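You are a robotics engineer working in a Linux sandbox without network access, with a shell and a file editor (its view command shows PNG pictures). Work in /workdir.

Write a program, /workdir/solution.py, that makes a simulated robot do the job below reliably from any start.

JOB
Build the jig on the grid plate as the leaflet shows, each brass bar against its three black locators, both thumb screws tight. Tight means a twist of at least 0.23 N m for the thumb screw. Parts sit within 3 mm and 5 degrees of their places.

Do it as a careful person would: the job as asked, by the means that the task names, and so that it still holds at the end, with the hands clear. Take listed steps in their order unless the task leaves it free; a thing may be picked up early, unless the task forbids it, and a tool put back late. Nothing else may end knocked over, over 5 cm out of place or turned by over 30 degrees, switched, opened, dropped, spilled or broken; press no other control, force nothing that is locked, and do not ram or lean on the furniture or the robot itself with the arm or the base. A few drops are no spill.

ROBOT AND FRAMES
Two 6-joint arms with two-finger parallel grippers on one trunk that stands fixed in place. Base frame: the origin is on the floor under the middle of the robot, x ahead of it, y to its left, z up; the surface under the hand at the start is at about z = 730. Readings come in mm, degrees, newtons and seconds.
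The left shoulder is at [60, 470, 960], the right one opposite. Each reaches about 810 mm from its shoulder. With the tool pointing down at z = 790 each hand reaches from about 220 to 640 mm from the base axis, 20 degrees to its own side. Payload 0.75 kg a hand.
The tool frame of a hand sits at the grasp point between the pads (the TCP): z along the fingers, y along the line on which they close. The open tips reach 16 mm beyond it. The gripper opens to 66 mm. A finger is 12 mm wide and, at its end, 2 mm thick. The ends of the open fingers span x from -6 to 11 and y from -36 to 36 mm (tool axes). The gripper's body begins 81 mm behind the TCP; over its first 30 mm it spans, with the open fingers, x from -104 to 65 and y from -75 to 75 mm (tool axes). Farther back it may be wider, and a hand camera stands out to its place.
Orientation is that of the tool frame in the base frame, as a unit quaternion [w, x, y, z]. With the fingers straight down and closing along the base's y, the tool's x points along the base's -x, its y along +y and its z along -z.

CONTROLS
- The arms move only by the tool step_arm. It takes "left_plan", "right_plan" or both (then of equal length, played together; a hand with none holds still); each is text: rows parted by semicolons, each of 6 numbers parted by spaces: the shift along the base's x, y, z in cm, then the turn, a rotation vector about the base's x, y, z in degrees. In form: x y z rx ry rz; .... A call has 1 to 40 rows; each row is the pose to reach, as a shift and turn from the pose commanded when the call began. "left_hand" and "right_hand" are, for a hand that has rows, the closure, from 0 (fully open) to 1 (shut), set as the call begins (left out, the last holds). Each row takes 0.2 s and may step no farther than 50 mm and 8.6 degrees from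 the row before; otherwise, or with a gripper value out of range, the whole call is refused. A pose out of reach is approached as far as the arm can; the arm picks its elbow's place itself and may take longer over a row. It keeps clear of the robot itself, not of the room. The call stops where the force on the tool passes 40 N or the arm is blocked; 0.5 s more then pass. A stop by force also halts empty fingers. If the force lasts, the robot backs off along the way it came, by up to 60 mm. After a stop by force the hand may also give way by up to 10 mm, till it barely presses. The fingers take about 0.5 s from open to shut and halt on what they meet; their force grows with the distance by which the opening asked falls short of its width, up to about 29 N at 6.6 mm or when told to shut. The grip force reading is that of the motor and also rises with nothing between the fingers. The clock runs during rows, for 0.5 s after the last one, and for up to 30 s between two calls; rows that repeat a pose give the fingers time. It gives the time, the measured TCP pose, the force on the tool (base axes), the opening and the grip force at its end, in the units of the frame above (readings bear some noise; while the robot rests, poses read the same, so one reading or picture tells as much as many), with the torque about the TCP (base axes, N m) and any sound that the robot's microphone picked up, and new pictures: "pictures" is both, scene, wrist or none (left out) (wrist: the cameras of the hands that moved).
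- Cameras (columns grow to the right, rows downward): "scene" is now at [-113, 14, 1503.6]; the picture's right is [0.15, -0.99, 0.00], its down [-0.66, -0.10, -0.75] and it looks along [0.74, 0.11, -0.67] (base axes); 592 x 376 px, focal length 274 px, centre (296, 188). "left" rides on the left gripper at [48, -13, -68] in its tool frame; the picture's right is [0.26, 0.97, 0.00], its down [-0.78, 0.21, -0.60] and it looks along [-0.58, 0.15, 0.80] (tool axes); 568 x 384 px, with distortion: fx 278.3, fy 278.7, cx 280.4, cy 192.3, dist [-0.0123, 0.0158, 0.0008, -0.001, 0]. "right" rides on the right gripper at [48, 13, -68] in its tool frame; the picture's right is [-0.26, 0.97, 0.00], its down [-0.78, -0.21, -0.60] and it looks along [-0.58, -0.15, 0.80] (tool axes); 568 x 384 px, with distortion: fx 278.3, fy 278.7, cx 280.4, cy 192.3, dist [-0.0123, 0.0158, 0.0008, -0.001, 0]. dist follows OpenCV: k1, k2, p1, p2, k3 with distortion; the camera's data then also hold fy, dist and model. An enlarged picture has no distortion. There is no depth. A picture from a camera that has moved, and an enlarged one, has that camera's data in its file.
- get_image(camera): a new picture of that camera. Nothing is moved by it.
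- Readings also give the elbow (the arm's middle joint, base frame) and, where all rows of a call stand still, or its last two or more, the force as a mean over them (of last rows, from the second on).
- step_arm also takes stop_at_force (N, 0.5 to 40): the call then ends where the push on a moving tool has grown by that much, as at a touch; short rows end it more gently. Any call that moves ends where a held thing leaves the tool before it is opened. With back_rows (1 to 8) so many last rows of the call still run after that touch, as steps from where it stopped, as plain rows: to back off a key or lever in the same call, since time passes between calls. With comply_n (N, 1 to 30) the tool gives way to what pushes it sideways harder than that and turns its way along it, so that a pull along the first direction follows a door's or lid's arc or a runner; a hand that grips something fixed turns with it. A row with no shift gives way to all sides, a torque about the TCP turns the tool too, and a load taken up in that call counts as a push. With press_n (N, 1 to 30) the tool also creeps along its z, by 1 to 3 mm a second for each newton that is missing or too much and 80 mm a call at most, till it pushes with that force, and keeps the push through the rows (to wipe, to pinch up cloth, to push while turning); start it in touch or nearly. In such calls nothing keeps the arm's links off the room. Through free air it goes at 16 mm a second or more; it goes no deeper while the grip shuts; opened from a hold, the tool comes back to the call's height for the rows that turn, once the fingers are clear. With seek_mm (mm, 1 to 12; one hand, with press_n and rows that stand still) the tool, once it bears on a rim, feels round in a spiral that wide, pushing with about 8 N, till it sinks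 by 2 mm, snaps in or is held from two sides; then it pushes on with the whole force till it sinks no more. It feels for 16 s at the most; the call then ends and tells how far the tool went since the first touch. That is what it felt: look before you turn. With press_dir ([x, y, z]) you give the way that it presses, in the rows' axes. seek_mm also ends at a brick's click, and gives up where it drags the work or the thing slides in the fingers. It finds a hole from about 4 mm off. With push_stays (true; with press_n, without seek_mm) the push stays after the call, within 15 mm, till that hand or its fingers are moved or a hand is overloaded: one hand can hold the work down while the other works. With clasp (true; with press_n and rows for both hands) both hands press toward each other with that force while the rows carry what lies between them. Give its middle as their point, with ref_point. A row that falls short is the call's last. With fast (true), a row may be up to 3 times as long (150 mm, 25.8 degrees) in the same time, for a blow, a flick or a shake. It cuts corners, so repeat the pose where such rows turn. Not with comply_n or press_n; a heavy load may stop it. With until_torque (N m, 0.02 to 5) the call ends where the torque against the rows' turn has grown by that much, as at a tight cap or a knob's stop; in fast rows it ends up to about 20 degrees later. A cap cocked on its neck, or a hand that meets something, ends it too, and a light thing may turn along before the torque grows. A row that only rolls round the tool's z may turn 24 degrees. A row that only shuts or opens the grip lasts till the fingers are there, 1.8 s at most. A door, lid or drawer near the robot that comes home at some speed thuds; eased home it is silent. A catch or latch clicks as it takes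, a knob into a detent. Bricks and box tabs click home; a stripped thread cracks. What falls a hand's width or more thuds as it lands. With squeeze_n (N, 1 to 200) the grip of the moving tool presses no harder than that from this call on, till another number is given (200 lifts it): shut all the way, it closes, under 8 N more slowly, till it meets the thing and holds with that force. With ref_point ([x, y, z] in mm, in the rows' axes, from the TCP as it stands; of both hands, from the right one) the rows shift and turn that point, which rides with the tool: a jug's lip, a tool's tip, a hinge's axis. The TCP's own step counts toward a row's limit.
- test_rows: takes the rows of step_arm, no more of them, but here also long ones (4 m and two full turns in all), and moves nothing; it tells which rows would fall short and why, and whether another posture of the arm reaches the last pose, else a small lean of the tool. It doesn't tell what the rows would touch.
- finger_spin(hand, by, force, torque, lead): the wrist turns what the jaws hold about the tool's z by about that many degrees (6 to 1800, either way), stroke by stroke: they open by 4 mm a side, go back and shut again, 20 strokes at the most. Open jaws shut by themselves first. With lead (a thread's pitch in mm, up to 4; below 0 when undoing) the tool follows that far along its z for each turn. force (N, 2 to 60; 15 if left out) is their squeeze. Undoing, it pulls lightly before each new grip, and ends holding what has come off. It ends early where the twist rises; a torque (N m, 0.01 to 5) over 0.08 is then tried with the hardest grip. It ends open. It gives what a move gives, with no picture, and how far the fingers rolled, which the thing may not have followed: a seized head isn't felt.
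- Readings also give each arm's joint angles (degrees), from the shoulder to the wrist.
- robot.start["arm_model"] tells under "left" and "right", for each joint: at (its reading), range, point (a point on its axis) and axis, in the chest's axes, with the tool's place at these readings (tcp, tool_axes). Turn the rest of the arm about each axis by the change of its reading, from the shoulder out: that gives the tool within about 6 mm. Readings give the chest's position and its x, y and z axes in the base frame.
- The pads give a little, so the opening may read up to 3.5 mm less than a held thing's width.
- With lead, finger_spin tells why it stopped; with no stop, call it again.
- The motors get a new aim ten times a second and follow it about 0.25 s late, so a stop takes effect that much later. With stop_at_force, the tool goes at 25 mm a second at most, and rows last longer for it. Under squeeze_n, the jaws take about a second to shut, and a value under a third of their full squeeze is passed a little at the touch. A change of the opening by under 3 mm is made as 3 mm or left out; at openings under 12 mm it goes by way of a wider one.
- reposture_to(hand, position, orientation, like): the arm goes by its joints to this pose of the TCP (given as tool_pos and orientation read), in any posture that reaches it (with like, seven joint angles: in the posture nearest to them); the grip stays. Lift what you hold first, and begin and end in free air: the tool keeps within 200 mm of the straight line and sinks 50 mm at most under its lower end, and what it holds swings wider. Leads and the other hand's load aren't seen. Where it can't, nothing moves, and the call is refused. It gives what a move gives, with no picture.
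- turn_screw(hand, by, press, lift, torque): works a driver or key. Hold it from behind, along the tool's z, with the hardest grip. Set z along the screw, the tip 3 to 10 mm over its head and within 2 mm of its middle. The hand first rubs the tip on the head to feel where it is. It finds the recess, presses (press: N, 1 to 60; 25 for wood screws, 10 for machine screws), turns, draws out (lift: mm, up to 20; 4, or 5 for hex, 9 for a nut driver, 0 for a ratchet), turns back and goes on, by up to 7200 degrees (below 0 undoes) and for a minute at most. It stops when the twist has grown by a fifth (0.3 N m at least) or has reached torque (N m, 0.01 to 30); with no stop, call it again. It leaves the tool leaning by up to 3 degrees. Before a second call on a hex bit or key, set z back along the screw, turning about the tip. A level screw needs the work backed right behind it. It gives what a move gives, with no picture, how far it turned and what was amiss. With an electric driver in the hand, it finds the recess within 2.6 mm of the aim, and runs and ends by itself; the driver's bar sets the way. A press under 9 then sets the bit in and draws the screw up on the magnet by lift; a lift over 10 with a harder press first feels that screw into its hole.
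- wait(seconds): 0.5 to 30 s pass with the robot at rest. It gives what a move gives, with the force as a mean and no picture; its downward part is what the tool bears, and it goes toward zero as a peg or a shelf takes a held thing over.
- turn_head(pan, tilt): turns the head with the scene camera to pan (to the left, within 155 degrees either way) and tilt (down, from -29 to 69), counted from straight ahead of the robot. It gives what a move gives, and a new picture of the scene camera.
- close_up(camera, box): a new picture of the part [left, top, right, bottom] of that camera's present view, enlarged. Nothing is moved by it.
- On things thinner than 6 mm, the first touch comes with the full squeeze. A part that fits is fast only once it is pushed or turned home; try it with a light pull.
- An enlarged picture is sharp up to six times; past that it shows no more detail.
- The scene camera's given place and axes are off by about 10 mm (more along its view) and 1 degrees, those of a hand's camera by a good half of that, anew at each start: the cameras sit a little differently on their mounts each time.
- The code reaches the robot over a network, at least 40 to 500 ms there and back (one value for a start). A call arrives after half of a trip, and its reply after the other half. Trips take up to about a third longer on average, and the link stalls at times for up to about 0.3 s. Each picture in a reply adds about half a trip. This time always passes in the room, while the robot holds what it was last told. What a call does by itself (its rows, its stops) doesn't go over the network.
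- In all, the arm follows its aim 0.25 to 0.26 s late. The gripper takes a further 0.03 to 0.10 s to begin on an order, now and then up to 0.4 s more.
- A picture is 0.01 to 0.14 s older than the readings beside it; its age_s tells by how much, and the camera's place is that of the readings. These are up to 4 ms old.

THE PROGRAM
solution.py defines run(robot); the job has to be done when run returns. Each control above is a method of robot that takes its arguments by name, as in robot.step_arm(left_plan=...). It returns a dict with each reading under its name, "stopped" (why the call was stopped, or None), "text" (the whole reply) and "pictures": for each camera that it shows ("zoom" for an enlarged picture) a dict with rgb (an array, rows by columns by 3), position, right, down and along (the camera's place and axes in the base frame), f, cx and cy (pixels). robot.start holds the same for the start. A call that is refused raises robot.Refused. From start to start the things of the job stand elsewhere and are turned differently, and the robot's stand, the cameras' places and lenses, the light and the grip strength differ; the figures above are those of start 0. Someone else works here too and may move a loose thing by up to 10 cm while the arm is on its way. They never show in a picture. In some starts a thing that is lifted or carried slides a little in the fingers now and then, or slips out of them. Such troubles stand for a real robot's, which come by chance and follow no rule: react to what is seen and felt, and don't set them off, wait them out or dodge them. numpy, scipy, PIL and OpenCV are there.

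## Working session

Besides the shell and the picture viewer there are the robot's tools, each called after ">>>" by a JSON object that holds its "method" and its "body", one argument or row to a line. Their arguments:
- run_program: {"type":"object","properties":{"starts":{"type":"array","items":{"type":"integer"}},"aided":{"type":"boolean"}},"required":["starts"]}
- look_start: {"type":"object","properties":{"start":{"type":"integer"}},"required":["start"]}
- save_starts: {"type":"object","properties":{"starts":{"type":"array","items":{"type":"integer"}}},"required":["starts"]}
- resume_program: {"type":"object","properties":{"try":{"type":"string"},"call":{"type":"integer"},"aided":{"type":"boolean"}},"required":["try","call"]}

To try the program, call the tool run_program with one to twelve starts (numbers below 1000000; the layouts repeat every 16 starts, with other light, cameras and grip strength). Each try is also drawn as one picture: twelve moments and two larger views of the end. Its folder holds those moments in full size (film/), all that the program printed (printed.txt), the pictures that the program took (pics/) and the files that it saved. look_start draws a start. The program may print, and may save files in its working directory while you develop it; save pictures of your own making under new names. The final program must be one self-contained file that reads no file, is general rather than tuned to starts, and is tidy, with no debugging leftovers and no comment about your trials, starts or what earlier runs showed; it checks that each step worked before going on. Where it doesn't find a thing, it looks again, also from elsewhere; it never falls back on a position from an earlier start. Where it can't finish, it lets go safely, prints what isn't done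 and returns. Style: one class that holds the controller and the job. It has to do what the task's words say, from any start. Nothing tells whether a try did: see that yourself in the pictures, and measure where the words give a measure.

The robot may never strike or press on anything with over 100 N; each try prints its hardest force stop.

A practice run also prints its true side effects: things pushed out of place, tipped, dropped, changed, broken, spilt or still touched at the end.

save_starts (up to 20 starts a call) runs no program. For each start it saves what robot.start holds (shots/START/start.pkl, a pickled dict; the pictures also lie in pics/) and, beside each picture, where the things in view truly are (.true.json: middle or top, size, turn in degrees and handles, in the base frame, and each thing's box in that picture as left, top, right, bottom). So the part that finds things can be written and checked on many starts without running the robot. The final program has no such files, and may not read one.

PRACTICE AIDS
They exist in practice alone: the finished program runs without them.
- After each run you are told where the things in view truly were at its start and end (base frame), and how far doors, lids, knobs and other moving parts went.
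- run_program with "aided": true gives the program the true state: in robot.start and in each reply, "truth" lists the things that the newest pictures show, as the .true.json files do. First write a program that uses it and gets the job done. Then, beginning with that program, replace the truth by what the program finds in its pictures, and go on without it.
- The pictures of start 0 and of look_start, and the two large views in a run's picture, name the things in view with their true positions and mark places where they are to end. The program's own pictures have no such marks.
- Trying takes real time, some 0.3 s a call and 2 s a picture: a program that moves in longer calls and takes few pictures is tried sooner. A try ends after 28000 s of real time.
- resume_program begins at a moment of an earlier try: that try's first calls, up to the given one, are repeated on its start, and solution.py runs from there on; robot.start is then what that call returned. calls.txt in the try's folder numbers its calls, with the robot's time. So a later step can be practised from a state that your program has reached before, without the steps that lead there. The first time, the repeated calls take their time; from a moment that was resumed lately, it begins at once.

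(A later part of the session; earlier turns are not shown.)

>>> {"method": "run_program", "body": {
  "starts": [1023,15,31,47,7,23,10,9],
  "aided": true
}}

```text
start 1023: the program ran to its end; ended at 102 s after 49 calls; force stops 0; side effects: none; picture: runs/033_start1023/film.png
truly, at the start (base frame, mm): rest pad middle [427.0, 354.0, 742.0], turned 66.0 degrees; rest pad middle [426.0, 242.0, 742.0], turned -164.0 degrees; locator middle [571.0, 220.0, 763.0], turned -90.0 degrees; locator middle [571.0, 280.0, 763.0], turned -90.0 degrees; locator middle [571.0, 340.0, 763.0], turned -90.0 degrees; heel post middle [538.0, 390.0, 762.0], turned 138.0 degrees; brass bar middle [674.0, 240.0, 750.0], turned -90.0 degrees; strap clamp middle [740.0, 306.0, 748.0], turned -29.0 degrees; rest pad middle [463.0, -215.0, 742.0], turned 124.0 degrees; rest pad middle [382.0, -200.0, 742.0], turned 75.0 degrees; locator middle [429.0, -162.0, 744.0], turned 95.0 degrees; locator middle [571.0, -220.0, 763.0], turned -90.0 degrees; locator middle [460.0, -264.0, 746.0], turned 92.0 degrees; heel post middle [439.0, 34.0, 750.0], turned 172.0 degrees; brass bar middle [674.0, -180.0, 750.0], turned -90.0 degrees; strap clamp middle [747.0, -292.0, 748.0], turned 121.0 degrees
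truly, at the end (base frame, mm): rest pad middle [427.0, 354.0, 742.0], turned 66.0 degrees; rest pad middle [426.0, 242.0, 742.0], turned -164.0 degrees; locator middle [571.0, 220.0, 763.0], turned -90.0 degrees; locator middle [571.0, 280.0, 763.0], turned -90.0 degrees; locator middle [571.0, 340.0, 763.0], turned -90.0 degrees; heel post middle [538.0, 390.0, 762.0], turned 138.0 degrees; brass bar middle [674.0, 240.0, 750.0], turned -90.0 degrees; strap clamp middle [740.0, 306.0, 748.0], turned -29.0 degrees; rest pad middle [463.0, -215.0, 742.0], turned 124.0 degrees; rest pad middle [382.0, -200.0, 742.0], turned 75.0 degrees; locator middle [429.0, -162.0, 744.0], turned 95.0 degrees; locator middle [571.0, -220.0, 763.0], turned -90.0 degrees; locator middle [460.0, -264.0, 746.0], turned 92.0 degrees; heel post middle [439.0, 34.0, 750.0], turned 172.0 degrees; brass bar middle [674.0, -180.0, 750.0], turned -90.0 degrees; strap clamp middle [570.0, -59.0, 768.0], turned -90.0 degrees
c49 t102

start 15: the program ran to its end; ended at 284 s after 98 calls; force stops 0; side effects: none; picture: runs/033_start15/film.png
truly, at the start (base frame, mm): rest pad middle [427.0, 354.0, 742.0], turned 66.0 degrees; rest pad middle [426.0, 242.0, 742.0], turned -164.0 degrees; locator middle [571.0, 220.0, 763.0], turned -90.0 degrees; locator middle [571.0, 280.0, 763.0], turned -90.0 degrees; locator middle [571.0, 340.0, 763.0], turned -90.0 degrees; heel post middle [538.0, 390.0, 762.0], turned 138.0 degrees; brass bar middle [674.0, 240.0, 750.0], turned -90.0 degrees; strap clamp middle [740.0, 306.0, 748.0], turned -29.0 degrees; rest pad middle [463.0, -215.0, 742.0], turned 124.0 degrees; rest pad middle [382.0, -200.0, 742.0], turned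 75.0 degrees; locator middle [429.0, -162.0, 744.0], turned 95.0 degrees; locator middle [571.0, -220.0, 763.0], turned -90.0 degrees; locator middle [460.0, -264.0, 746.0], turned 92.0 degrees; heel post middle [439.0, 34.0, 750.0], turned 172.0 degrees; brass bar middle [674.0, -180.0, 750.0], turned -90.0 degrees; strap clamp middle [747.0, -292.0, 748.0], turned 121.0 degrees
truly, at the end (base frame, mm): rest pad middle [427.0, 354.0, 742.0], turned 66.0 degrees; rest pad middle [426.0, 242.0, 742.0], turned -164.0 degrees; locator middle [571.0, 220.0, 763.0], turned -90.0 degrees; locator middle [571.0, 280.0, 763.0], turned -90.0 degrees; locator middle [571.0, 340.0, 763.0], turned -90.0 degrees; heel post middle [538.0, 390.0, 762.0], turned 138.0 degrees; brass bar middle [674.0, 240.0, 750.0], turned -90.0 degrees; strap clamp middle [740.0, 306.0, 748.0], turned -29.0 degrees; rest pad middle [463.0, -215.0, 742.0], turned 124.0 degrees; rest pad middle [382.0, -200.0, 742.0], turned 75.0 degrees; locator middle [429.0, -162.0, 744.0], turned 95.0 degrees; locator middle [571.0, -220.0, 763.0], turned -90.0 degrees; locator middle [460.0, -264.0, 746.0], turned 92.0 degrees; heel post middle [439.0, 34.0, 750.0], turned 172.0 degrees; brass bar middle [674.0, -180.0, 750.0], turned -90.0 degrees; strap clamp middle [570.0, -63.0, 768.0], turned -90.0 degrees
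the strap does not sit in its place
the strap is not where it was
the fingers missed the strap
c98 t282

start 31: the program ran to its end; ended at 138 s after 63 calls; force stops 0; side effects: none; picture: runs/033_start31/film.png
truly, at the start (base frame, mm): rest pad middle [427.0, 354.0, 742.0], turned 66.0 degrees; rest pad middle [426.0, 242.0, 742.0], turned -164.0 degrees; locator middle [571.0, 220.0, 763.0], turned -90.0 degrees; locator middle [571.0, 280.0, 763.0], turned -90.0 degrees; locator middle [571.0, 340.0, 763.0], turned -90.0 degrees; heel post middle [538.0, 390.0, 762.0], turned 138.0 degrees; brass bar middle [674.0, 240.0, 750.0], turned -90.0 degrees; strap clamp middle [740.0, 306.0, 748.0], turned -29.0 degrees; rest pad middle [463.0, -215.0, 742.0], turned 124.0 degrees; rest pad middle [382.0, -200.0, 742.0], turned 75.0 degrees; locator middle [429.0, -162.0, 744.0], turned 95.0 degrees; locator middle [571.0, -220.0, 763.0], turned -90.0 degrees; locator middle [460.0, -264.0, 746.0], turned 92.0 degrees; heel post middle [439.0, 34.0, 750.0], turned 172.0 degrees; brass bar middle [674.0, -180.0, 750.0], turned -90.0 degrees; strap clamp middle [747.0, -292.0, 748.0], turned 121.0 degrees
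truly, at the end (base frame, mm): rest pad middle [427.0, 354.0, 742.0], turned 66.0 degrees; rest pad middle [426.0, 242.0, 742.0], turned -164.0 degrees; locator middle [571.0, 220.0, 763.0], turned -90.0 degrees; locator middle [571.0, 280.0, 763.0], turned -90.0 degrees; locator middle [571.0, 340.0, 763.0], turned -90.0 degrees; heel post middle [538.0, 390.0, 762.0], turned 138.0 degrees; brass bar middle [674.0, 240.0, 750.0], turned -90.0 degrees; strap clamp middle [740.0, 306.0, 748.0], turned -29.0 degrees; rest pad middle [463.0, -215.0, 742.0], turned 124.0 degrees; rest pad middle [382.0, -200.0, 742.0], turned 75.0 degrees; locator middle [429.0, -162.0, 744.0], turned 95.0 degrees; locator middle [571.0, -220.0, 763.0], turned -90.0 degrees; locator middle [460.0, -264.0, 746.0], turned 91.0 degrees; heel post middle [439.0, 34.0, 750.0], turned 172.0 degrees; brass bar middle [674.0, -180.0, 750.0], turned -90.0 degrees; strap clamp middle [568.0, -61.0, 768.0], turned -90.0 degrees
the fingers did not get round the strap
c63 t138

start 47: the program ran to its end; ended at 113 s after 50 calls; force stops 0; side effects: none; picture: runs/033_start47/film.png
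truly, at the start (base frame, mm): rest pad middle [427.0, 354.0, 742.0], turned 66.0 degrees; rest pad middle [426.0, 242.0, 742.0], turned -164.0 degrees; locator middle [571.0, 220.0, 763.0], turned -90.0 degrees; locator middle [571.0, 280.0, 763.0], turned -90.0 degrees; locator middle [571.0, 340.0, 763.0], turned -90.0 degrees; heel post middle [538.0, 390.0, 762.0], turned 138.0 degrees; brass bar middle [674.0, 240.0, 750.0], turned -90.0 degrees; strap clamp middle [740.0, 306.0, 748.0], turned -29.0 degrees; rest pad middle [463.0, -215.0, 742.0], turned 124.0 degrees; rest pad middle [382.0, -200.0, 742.0], turned 75.0 degrees; locator middle [429.0, -162.0, 744.0], turned 95.0 degrees; locator middle [571.0, -220.0, 763.0], turned -90.0 degrees; locator middle [460.0, -264.0, 746.0], turned 92.0 degrees; heel post middle [439.0, 34.0, 750.0], turned 172.0 degrees; brass bar middle [674.0, -180.0, 750.0], turned -90.0 degrees; strap clamp middle [747.0, -292.0, 748.0], turned 121.0 degrees
truly, at the end (base frame, mm): rest pad middle [427.0, 354.0, 742.0], turned 66.0 degrees; rest pad middle [426.0, 242.0, 742.0], turned -164.0 degrees; locator middle [571.0, 220.0, 763.0], turned -90.0 degrees; locator middle [571.0, 280.0, 763.0], turned -90.0 degrees; locator middle [571.0, 340.0, 763.0], turned -90.0 degrees; heel post middle [538.0, 390.0, 762.0], turned 138.0 degrees; brass bar middle [674.0, 240.0, 750.0], turned -90.0 degrees; strap clamp middle [740.0, 306.0, 748.0], turned -29.0 degrees; rest pad middle [382.0, -200.0, 742.0], turned 75.0 degrees; locator middle [429.0, -162.0, 744.0], turned 95.0 degrees; locator middle [571.0, -220.0, 763.0], turned -90.0 degrees; locator middle [460.0, -264.0, 746.0], turned 92.0 degrees; heel post middle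 [439.0, 34.0, 750.0], turned 172.0 degrees; strap clamp middle [570.0, -60.0, 768.0], turned -90.0 degrees; datum ball middle [457.0, 145.0, 754.0], turned 179.0 degrees; setting post middle [429.0, -304.0, 756.0], turned 34.0 degrees
c50 t113

start 7: the program ran to its end; ended at 116 s after 48 calls; force stops 0; side effects: none; picture: runs/033_start7/film.png
truly, at the start (base frame, mm): rest pad middle [452.0, 344.0, 742.0], turned 66.0 degrees; rest pad middle [474.0, 441.0, 742.0], turned 144.0 degrees; locator middle [571.0, 220.0, 763.0], turned -90.0 degrees; locator middle [453.0, 274.0, 749.0], turned 32.0 degrees; locator middle [571.0, 340.0, 763.0], turned -90.0 degrees; heel post middle [418.0, 42.0, 750.0], turned -48.0 degrees; brass bar middle [674.0, 240.0, 750.0], turned -90.0 degrees; strap clamp middle [763.0, 309.0, 748.0], turned -17.0 degrees; rest pad middle [418.0, -359.0, 742.0], turned 21.0 degrees; rest pad middle [449.0, -16.0, 742.0], turned 91.0 degrees; locator middle [461.0, -179.0, 749.0], turned 120.0 degrees; locator middle [571.0, -220.0, 763.0], turned -90.0 degrees; locator middle [460.0, -338.0, 746.0], turned -91.0 degrees; heel post middle [530.0, -380.0, 750.0], turned 103.0 degrees; brass bar middle [674.0, -180.0, 750.0], turned -90.0 degrees; strap clamp middle [735.0, -275.0, 748.0], turned 114.0 degrees
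truly, at the end (base frame, mm): rest pad middle [452.0, 344.0, 742.0], turned 66.0 degrees; rest pad middle [474.0, 441.0, 742.0], turned 144.0 degrees; locator middle [571.0, 220.0, 763.0], turned -90.0 degrees; locator middle [453.0, 274.0, 749.0], turned 32.0 degrees; locator middle [571.0, 340.0, 763.0], turned -90.0 degrees; heel post middle [418.0, 42.0, 750.0], turned -48.0 degrees; brass bar middle [674.0, 240.0, 750.0], turned -90.0 degrees; strap clamp middle [763.0, 309.0, 748.0], turned -17.0 degrees; rest pad middle [418.0, -359.0, 742.0], turned 21.0 degrees; rest pad middle [449.0, -16.0, 742.0], turned 91.0 degrees; locator middle [461.0, -179.0, 749.0], turned 120.0 degrees; locator middle [571.0, -220.0, 763.0], turned -90.0 degrees; locator middle [460.0, -338.0, 746.0], turned -91.0 degrees; heel post middle [530.0, -380.0, 750.0], turned 103.0 degrees; strap clamp middle [569.0, -62.0, 768.0], turned -90.0 degrees; datum ball middle [428.0, 425.0, 754.0], turned -115.0 degrees
c48 t115

start 23: the program ran to its end; ended at 115 s after 51 calls; force stops 0; side effects: none; picture: runs/033_start23/film.png
truly, at the start (base frame, mm): rest pad middle [452.0, 344.0, 742.0], turned 66.0 degrees; rest pad middle [474.0, 441.0, 742.0], turned 144.0 degrees; locator middle [571.0, 220.0, 763.0], turned -90.0 degrees; locator middle [453.0, 274.0, 749.0], turned 32.0 degrees; locator middle [571.0, 340.0, 763.0], turned -90.0 degrees; heel post middle [418.0, 42.0, 750.0], turned -48.0 degrees; brass bar middle [674.0, 240.0, 750.0], turned -90.0 degrees; strap clamp middle [763.0, 309.0, 748.0], turned -18.0 degrees; rest pad middle [418.0, -359.0, 742.0], turned 21.0 degrees; rest pad middle [449.0, -16.0, 742.0], turned 91.0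 degrees; locator middle [461.0, -179.0, 749.0], turned 120.0 degrees; locator middle [571.0, -220.0, 763.0], turned -90.0 degrees; locator middle [460.0, -338.0, 746.0], turned -91.0 degrees; heel post middle [530.0, -380.0, 750.0], turned 103.0 degrees; brass bar middle [674.0, -180.0, 750.0], turned -90.0 degrees; strap clamp middle [735.0, -275.0, 748.0], turned 114.0 degrees
truly, at the end (base frame, mm): rest pad middle [452.0, 344.0, 742.0], turned 66.0 degrees; rest pad middle [474.0, 441.0, 742.0], turned 144.0 degrees; locator middle [571.0, 220.0, 763.0], turned -90.0 degrees; locator middle [453.0, 274.0, 749.0], turned 32.0 degrees; locator middle [571.0, 340.0, 763.0], turned -90.0 degrees; heel post middle [418.0, 42.0, 750.0], turned -48.0 degrees; brass bar middle [674.0, 240.0, 750.0], turned -90.0 degrees; strap clamp middle [763.0, 309.0, 748.0], turned -18.0 degrees; rest pad middle [418.0, -359.0, 742.0], turned 21.0 degrees; rest pad middle [449.0, -16.0, 742.0], turned 91.0 degrees; locator middle [461.0, -179.0, 749.0], turned 120.0 degrees; locator middle [571.0, -220.0, 763.0], turned -90.0 degrees; locator middle [460.0, -338.0, 746.0], turned -91.0 degrees; heel post middle [530.0, -380.0, 750.0], turned 103.0 degrees; strap clamp middle [569.0, -60.0, 768.0], turned -90.0 degrees; datum ball middle [428.0, 425.0, 754.0], turned -115.0 degrees
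c51 t114

start 10: the program ran to its end; ended at 299 s after 103 calls; force stops 0; side effects: none; picture: runs/033_start10/film.png
truly, at the start (base frame, mm): rest pad middle [428.0, 151.0, 742.0], turned 139.0 degrees; rest pad middle [437.0, 336.0, 742.0], turned -170.0 degrees; locator middle [571.0, 120.0, 763.0], turned -90.0 degrees; locator middle [571.0, 180.0, 763.0], turned -90.0 degrees; locator middle [571.0, 240.0, 763.0], turned -90.0 degrees; heel post middle [461.0, 233.0, 750.0], turned -120.0 degrees; brass bar middle [674.0, 140.0, 750.0], turned -90.0 degrees; strap clamp middle [710.0, 313.0, 748.0], turned -17.0 degrees; rest pad middle [440.0, -422.0, 742.0], turned -100.0 degrees; rest pad middle [438.0, -313.0, 742.0], turned 32.0 degrees; locator middle [571.0, -260.0, 763.0], turned -90.0 degrees; locator middle [571.0, -320.0, 763.0], turned -90.0 degrees; locator middle [538.0, -374.0, 761.0], turned 180.0 degrees; heel post middle [411.0, -370.0, 750.0], turned -105.0 degrees; brass bar middle [674.0, -280.0, 750.0], turned -90.0 degrees; strap clamp middle [726.0, -375.0, 748.0], turned 90.0 degrees
truly, at the end (base frame, mm): rest pad middle [428.0, 151.0, 742.0], turned 139.0 degrees; rest pad middle [437.0, 336.0, 742.0], turned -170.0 degrees; locator middle [571.0, 120.0, 763.0], turned -90.0 degrees; locator middle [571.0, 180.0, 763.0], turned -90.0 degrees; locator middle [571.0, 240.0, 763.0], turned -90.0 degrees; heel post middle [461.0, 233.0, 750.0], turned -120.0 degrees; brass bar middle [674.0, 140.0, 750.0], turned -90.0 degrees; strap clamp middle [570.0, 21.0, 768.0], turned -89.0 degrees; rest pad middle [440.0, -422.0, 742.0], turned -100.0 degrees; rest pad middle [438.0, -313.0, 742.0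], turned 32.0 degrees; locator middle [571.0, -260.0, 763.0], turned -90.0 degrees; locator middle [571.0, -320.0, 763.0], turned -90.0 degrees; locator middle [538.0, -374.0, 761.0], turned 180.0 degrees; heel post middle [411.0, -370.0, 750.0], turned -105.0 degrees; brass bar middle [674.0, -280.0, 750.0], turned -90.0 degrees; strap clamp middle [568.0, -161.0, 768.0], turned 90.0 degrees
the strap does not sit in its place
c103 t299

start 9: the program ran to its end; ended at 107 s after 45 calls; force stops 0; side effects: none; picture: runs/033_start9/film.png
truly, at the start (base frame, mm): rest pad middle [396.0, 337.0, 742.0], turned -24.0 degrees; rest pad middle [459.0, 230.0, 756.0], turned -90.0 degrees; locator middle [521.0, 170.0, 763.0], turned -90.0 degrees; locator middle [521.0, 230.0, 763.0], turned -90.0 degrees; locator middle [521.0, 290.0, 763.0], turned -90.0 degrees; heel post middle [371.0, 263.0, 740.0], turned 91.0 degrees; brass bar middle [644.0, 127.0, 750.0], turned -12.0 degrees; strap clamp middle [599.0, 335.0, 748.0], turned -4.0 degrees; rest pad middle [362.0, 64.0, 742.0], turned -89.0 degrees; rest pad middle [394.0, -79.0, 742.0], turned 144.0 degrees; locator middle [521.0, -210.0, 763.0], turned -90.0 degrees; locator middle [521.0, -270.0, 763.0], turned -90.0 degrees; locator middle [486.0, -383.0, 762.0], turned 48.0 degrees; heel post middle [408.0, -419.0, 750.0], turned -177.0 degrees; brass bar middle [610.0, -244.0, 750.0], turned -112.0 degrees; strap clamp middle [561.0, -419.0, 748.0], turned -95.0 degrees
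truly, at the end (base frame, mm): rest pad middle [396.0, 337.0, 742.0], turned -24.0 degrees; locator middle [521.0, 170.0, 763.0], turned -90.0 degrees; locator middle [521.0, 230.0, 763.0], turned -90.0 degrees; locator middle [521.0, 290.0, 763.0], turned -90.0 degrees; heel post middle [371.0, 263.0, 740.0], turned 91.0 degrees; brass bar middle [515.0, 39.0, 770.0], turned 90.0 degrees; strap clamp middle [599.0, 335.0, 748.0], turned -4.0 degrees; rest pad middle [362.0, 64.0, 742.0], turned -89.0 degrees; rest pad middle [394.0, -79.0, 742.0], turned 144.0 degrees; locator middle [521.0, -210.0, 763.0], turned -90.0 degrees; locator middle [521.0, -270.0, 763.0], turned -90.0 degrees; locator middle [486.0, -383.0, 762.0], turned 48.0 degrees; heel post middle [408.0, -419.0, 750.0], turned -177.0 degrees; brass bar middle [610.0, -244.0, 750.0], turned -112.0 degrees; strap clamp middle [561.0, -419.0, 748.0], turned -95.0 degrees; setting post middle [411.0, -212.0, 756.0], turned -158.0 degrees
c45 t107
```

```bash
cd /workdir; for r in 15 31; do echo "== $r"; sed -n '/FILL/,$p' runs/033_start$r/log.txt | grep -v "plan None" | cut -c1-125; done; for r in 1023 47 7 23 10 9; do echo "== $r"; grep -E "look|FAILED" runs/033_start$r/log.txt | cut -c1-105 | head -12; done
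```

```text
== 15
c23 t45 FILL strap (0.0 -90.0 0.0)
   turn None
   turn right c11.3 tilt55 az-9 by50
   c24 t52 look strap [ 176.2 -324.9  -20. ] t0 y120 level f0.89 s0.84 d (-2.5 -2.4 0.0) 0.8s
   turn right c13.2 tilt55 az-9 by50
   c31 t69 look strap [ 184.  -315.   -20.3] t0 y-9 askew f0.81 s0.60 d (15.6 -1.6 -0.3) 0.8s
   plan right c7.4 tilt50 az-9 op42 direct 0.1s
   c32 t72 look strap [ 185.1 -315.9  -20. ] t0 y-10 askew f0.89 s0.75 d (1.1 -0.9 0.2) 0.8s
   plan right c9.5 tilt50 az-10 op42 direct 0.1s
   c38 t84 hand s0.58 w23.4 (1.1 0.8 0.6) 0.7deg
   c39 t90 hand s0.51 w23.4 (-0.3 -1.9 -3.9) 6.3deg
   c44 t99 look strap [  0.3 -93.6  -0.1] t0 y90 level f0.45 s0.58 d (-0.0 -2.8 -0.5) 0.7s
c44 t99 FAILED the strap does not sit in its place
c53 t108 survey 9.1s 20
c53 t108 FILL strap (0.0 -90.0 0.0)
   c53 t108 seek strap (0.6 -92.4 6.1)
   c54 t124 look strap [ 33.  -99.1  13.3] t87 y-90 askew f0.47 s0.55 d (-0.2 -0.1 0.5) 2.9s
   turn left c1.0 tilt52 az-53 by40
   c55 t136 look strap [ 20.6 -97.2   2.9] t19 y95 askew f0.32 s0.27 d (-12.4 1.8 -10.5) 2.9s
c55 t136 FAILED the strap is not where it was
c64 t148 survey 8.3s 20
      strap [  0.7 -92.4   0. ] t0 y90 level f0.69 s0.87
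c64 t148 FILL strap (0.0 -90.0 0.0)
   c64 t148 seek strap (0.7 -92.4 6.0)
   c65 t162 look strap [ -1.9 -92.8   0. ] t0 y90 level f0.24 s0.64 d (0.0 0.0 -0.0) 0.7s
   c66 t166 look strap [ -1.4 -67.8   0.4] t2 y-90 askew f0.48 s0.60 d (-0.1 0.1 0.5) 0.7s
   c67 t172 look strap [ -1.9 -92.5   0. ] t0 y90 level f0.25 s0.60 d (0.2 -0.0 0.2) 0.7s
   c68 t176 look strap [ -2.4 -92.1   0. ] t0 y90 level f0.71 s0.62 d (0.1 -0.1 -0.1) 0.7s
   c69 t180 look strap [ -2.  -93.1   0. ] t0 y90 level f0.24 s0.63 d (0.0 0.0 -0.0) 0.7s
   c70 t184 look strap [ -1.  -94.8   0.1] t0 y90 level f0.28 s0.64 d (0.0 -0.0 0.0) 0.7s
   c71 t188 look strap [ -2.1 -92.9   0. ] t0 y90 level f0.24 s0.63 d (-0.0 -0.0 -0.0) 0.7s
   c83 t241 look strap [182.4 252.1   9.8] t84 y147 askew f0.90 s0.66 d (0.0 0.0 -0.0) 0.8s
   c84 t246 look strap [219.7 263.5   9.1] t81 y-179 askew f0.55 s0.60 d (0.2 -0.1 0.2) 0.8s
   plan left c14.3 tilt63 az-21 op30 via (-210.9 -12.6 -22.5)falling 4.0s
   c85 t266 look strap [197.9 276.9  21.3] t85 y167 askew f0.69 s0.58 d (-21.9 13.4 12.1) 0.9s
   plan left c17.2 tilt62 az-23 op30 via (-210.9 -12.6 -22.5)falling 0.0s
c90 t276 FAILED the fingers missed the strap
c98 t282 survey 7.7s 20
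== 31
c23 t43 FILL strap (0.0 -90.0 0.0)
   turn None
   turn right c8.8 tilt55 az-9 by50
   c24 t50 look strap [ 180.2 -324.   -19.7] t1 y121 level f0.98 s0.73 d (1.3 -1.5 0.2) 0.7s
   turn right c13.9 tilt55 az-8 by50
   c31 t68 look strap [ 175.3 -313.8  -19.7] t1 y173 level f0.92 s0.67 d (8.0 -0.3 0.0) 0.8s
   plan right c4.2 tilt50 az-7 op42 direct 0.1s
   c32 t70 look strap [ 176.2 -314.8  -19.5] t1 y172 level f0.98 s0.81 d (0.9 -1.0 0.2) 0.8s
   plan right c5.9 tilt51 az-8 op42 direct 0.1s
c36 t78 FAILED the fingers did not get round the strap
c45 t86 survey 7.6s 20
      strap [ 176.2 -312.4  -19.7] t1 y172 level f0.89 s0.78
c45 t86 FILL strap (0.0 -90.0 0.0)
   c45 t86 seek strap (176.2 -312.3 -13.7)
   c46 t99 look strap [ 175.2 -312.2  -20. ] t0 y172 level f0.89 s0.81 d (-0.1 0.4 -0.9) 0.7s
   plan right c4.5 tilt50 az-8 op42 direct 0.1s
   c47 t106 look strap [ 175.5 -314.2  -19.7] t1 y173 level f0.93 s0.67 d (0.3 -2.0 0.3) 0.7s
   plan right c5.8 tilt51 az-7 op42 direct 0.1s
   c54 t119 hand s0.66 w23.5 (-0.5 -0.8 1.9) 0.5deg
   c55 t125 hand s0.61 w23.5 (-0.4 -1.0 0.4) 0.2deg
   c63 t138 look strap [ -0.8 -91.1  -0. ] t0 y90 level f0.66 s0.73 d (0.1 -1.3 0.1) 0.7s
== 1023
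   c24 t49 look strap [ 174.6 -322.7  -20.2] t0 y120 level f0.84 s0.78 d (-4.0 -0.2 -0.2) 0.8s
   c31 t66 look strap [ 153.7 -330.4  -20.6] t1 y-8 askew f0.76 s0.78 d (13.0 1.0 -0.4) 0.7s
   c32 t68 look strap [ 155.5 -331.3  -20.6] t0 y-8 askew f0.85 s0.77 d (1.8 -0.9 -0.0) 0.8s
   c49 t102 look strap [  0.3 -90.2   0. ] t0 y90 level f0.50 s0.69 d (-0.0 -2.6 -0.3) 0.8s
== 47
   c24 t54 look strap [ 175.2 -325.4  -20. ] t0 y120 level f0.92 s0.89 d (-3.5 -2.7 0.0) 0.7s
   c31 t73 look strap [ 170.1 -320.8  -20.5] t1 y-10 askew f0.92 s0.75 d (13.3 2.5 -0.6) 0.8s
   c32 t76 look strap [ 170.7 -321.   -20.2] t0 y-10 askew f0.94 s0.83 d (0.6 -0.2 0.4) 0.7s
   c50 t113 look strap [  0.6 -90.6  -0. ] t0 y90 level f0.48 s0.67 d (-0.1 -0.6 -0.2) 0.6s
== 7
   c25 t58 look strap [ 161.  -305.5  -20.1] t0 y113 level f0.81 s0.70 d (-5.7 -0.1 -0.1) 0.7s
   c34 t81 look strap [ 132.2 -314.9  -19.9] t0 y163 level f0.76 s0.60 d (9.6 1.6 0.1) 0.7s
   c35 t84 look strap [ 132.6 -315.   -19.9] t0 y163 level f0.74 s0.62 d (0.4 -0.1 0.0) 0.7s
   c48 t115 look strap [ -0.3 -91.1  -0. ] t0 y-90 level f0.55 s0.63 d (-0.2 -0.6 0.0) 0.7s
== 23
   c27 t58 look strap [ 164.9 -306.   -20. ] t0 y114 level f0.91 s0.81 d (-1.8 -0.8 -0.0) 0.7s
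   c34 t77 look strap [ 138.2 -320.2  -20.5] t0 y-17 askew f0.87 s0.81 d (11.8 -3.2 -0.5) 0.8s
   c35 t80 look strap [ 138.2 -320.   -20.2] t0 y-16 askew f0.88 s0.65 d (-0.0 0.2 0.3) 0.8s
   c51 t114 look strap [  0.2 -89.5  -0.1] t0 y90 level f0.54 s0.69 d (0.3 -0.6 0.2) 0.8s
== 10
   c24 t65 look strap [139.4 383.5 -19.9] t0 y163 level f0.56 s0.61 d (-2.4 0.1 0.0) 0.7s
   c39 t97 look strap [ 2.1 88.9  0.1] t1 y89 level f-0.12 s0.62 d (1.3 0.2 0.3) 0.4s
c39 t97 FAILED the strap does not sit in its place
   c50 t128 look strap [ 0.9 88.4 -0. ] t0 y89 level f0.77 s0.85 d (0.1 10.1 -0.0) 0.7s
   c52 t137 look strap [ 2.1 89.2 -0. ] t2 y-91 askew f0.38 s0.63 d (0.2 0.2 0.3) 0.8s
   c55 t153 look strap [-56.   37.7  16.7] t71 y-178 askew f0.34 s0.67 d (-0.0 0.0 -0.0) 0.7s
   c57 t167 look strap [ 1.  88.1  0. ] t0 y89 askew f0.47 s0.65 d (0.0 0.0 -0.0) 0.7s
   c59 t177 look strap [ 1.1 88.   0. ] t0 y89 level f0.68 s0.85 d (0.0 0.0 0.0) 0.7s
   c60 t186 look strap [ 1.8 88.7  0. ] t0 y89 level f0.09 s0.65 d (0.6 0.7 0.0) 0.5s
   c70 t208 look strap [ 0.2 91.1 -0. ] t0 y91 level f0.26 s0.65 d (0.1 1.3 0.0) 0.7s
   c81 t248 look strap [ 159.5 -302.7  -19.9] t0 y90 level f0.87 s0.88 d (1.8 2.8 0.1) 0.7s
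   c90 t270 look strap [ 126.7 -300.9  -19.8] t0 y49 level f0.93 s0.84 d (6.8 7.3 0.1) 0.7s
== 9
   c25 t57 look brass bar [127.1 145.2 -19.9] t0 y78 level f0.92 s0.93 d (1.8 -2.0 0.1) 0.8s
   c33 t76 look brass bar [135.  143.2 -19.9] t0 y111 level f0.75 s0.72 d (1.1 -2.5 -0.0) 0.8s
   c34 t79 look brass bar [135.6 143.3 -19.9] t0 y112 level f0.80 s0.68 d (0.6 0.0 -0.0) 0.8s
   c45 t107 look brass bar [-4.1 59.  -0.5] t1 y-0 askew f0.71 s0.83 d (-0.9 -1.1 -0.9) 1.5s
```

```bash
cd /workdir && ls && wc -l src/* && cat solution.py | head -20 && ls versions && cat dev/build.sh
```

```text
dev
pics
runs
shots
solution.py
src
start0
versions
  155 src/a_geometry.py
  172 src/b_shapes.py
  239 src/c_vision.py
  237 src/d_finder.py
   72 src/e_grips.py
   20 src/f_job.py
  282 src/m_control.py
  147 src/n_plan.py
  341 src/o_actions.py
  177 src/q_main.py
 1842 total
import sys; sys.path.insert(0,'/workdir/dev')
from d import *
def run(robot): far_parts(robot)
v1.py
#!/bin/sh
cat /workdir/src/[a-z]_*.py > /workdir/dev/jig.py
```

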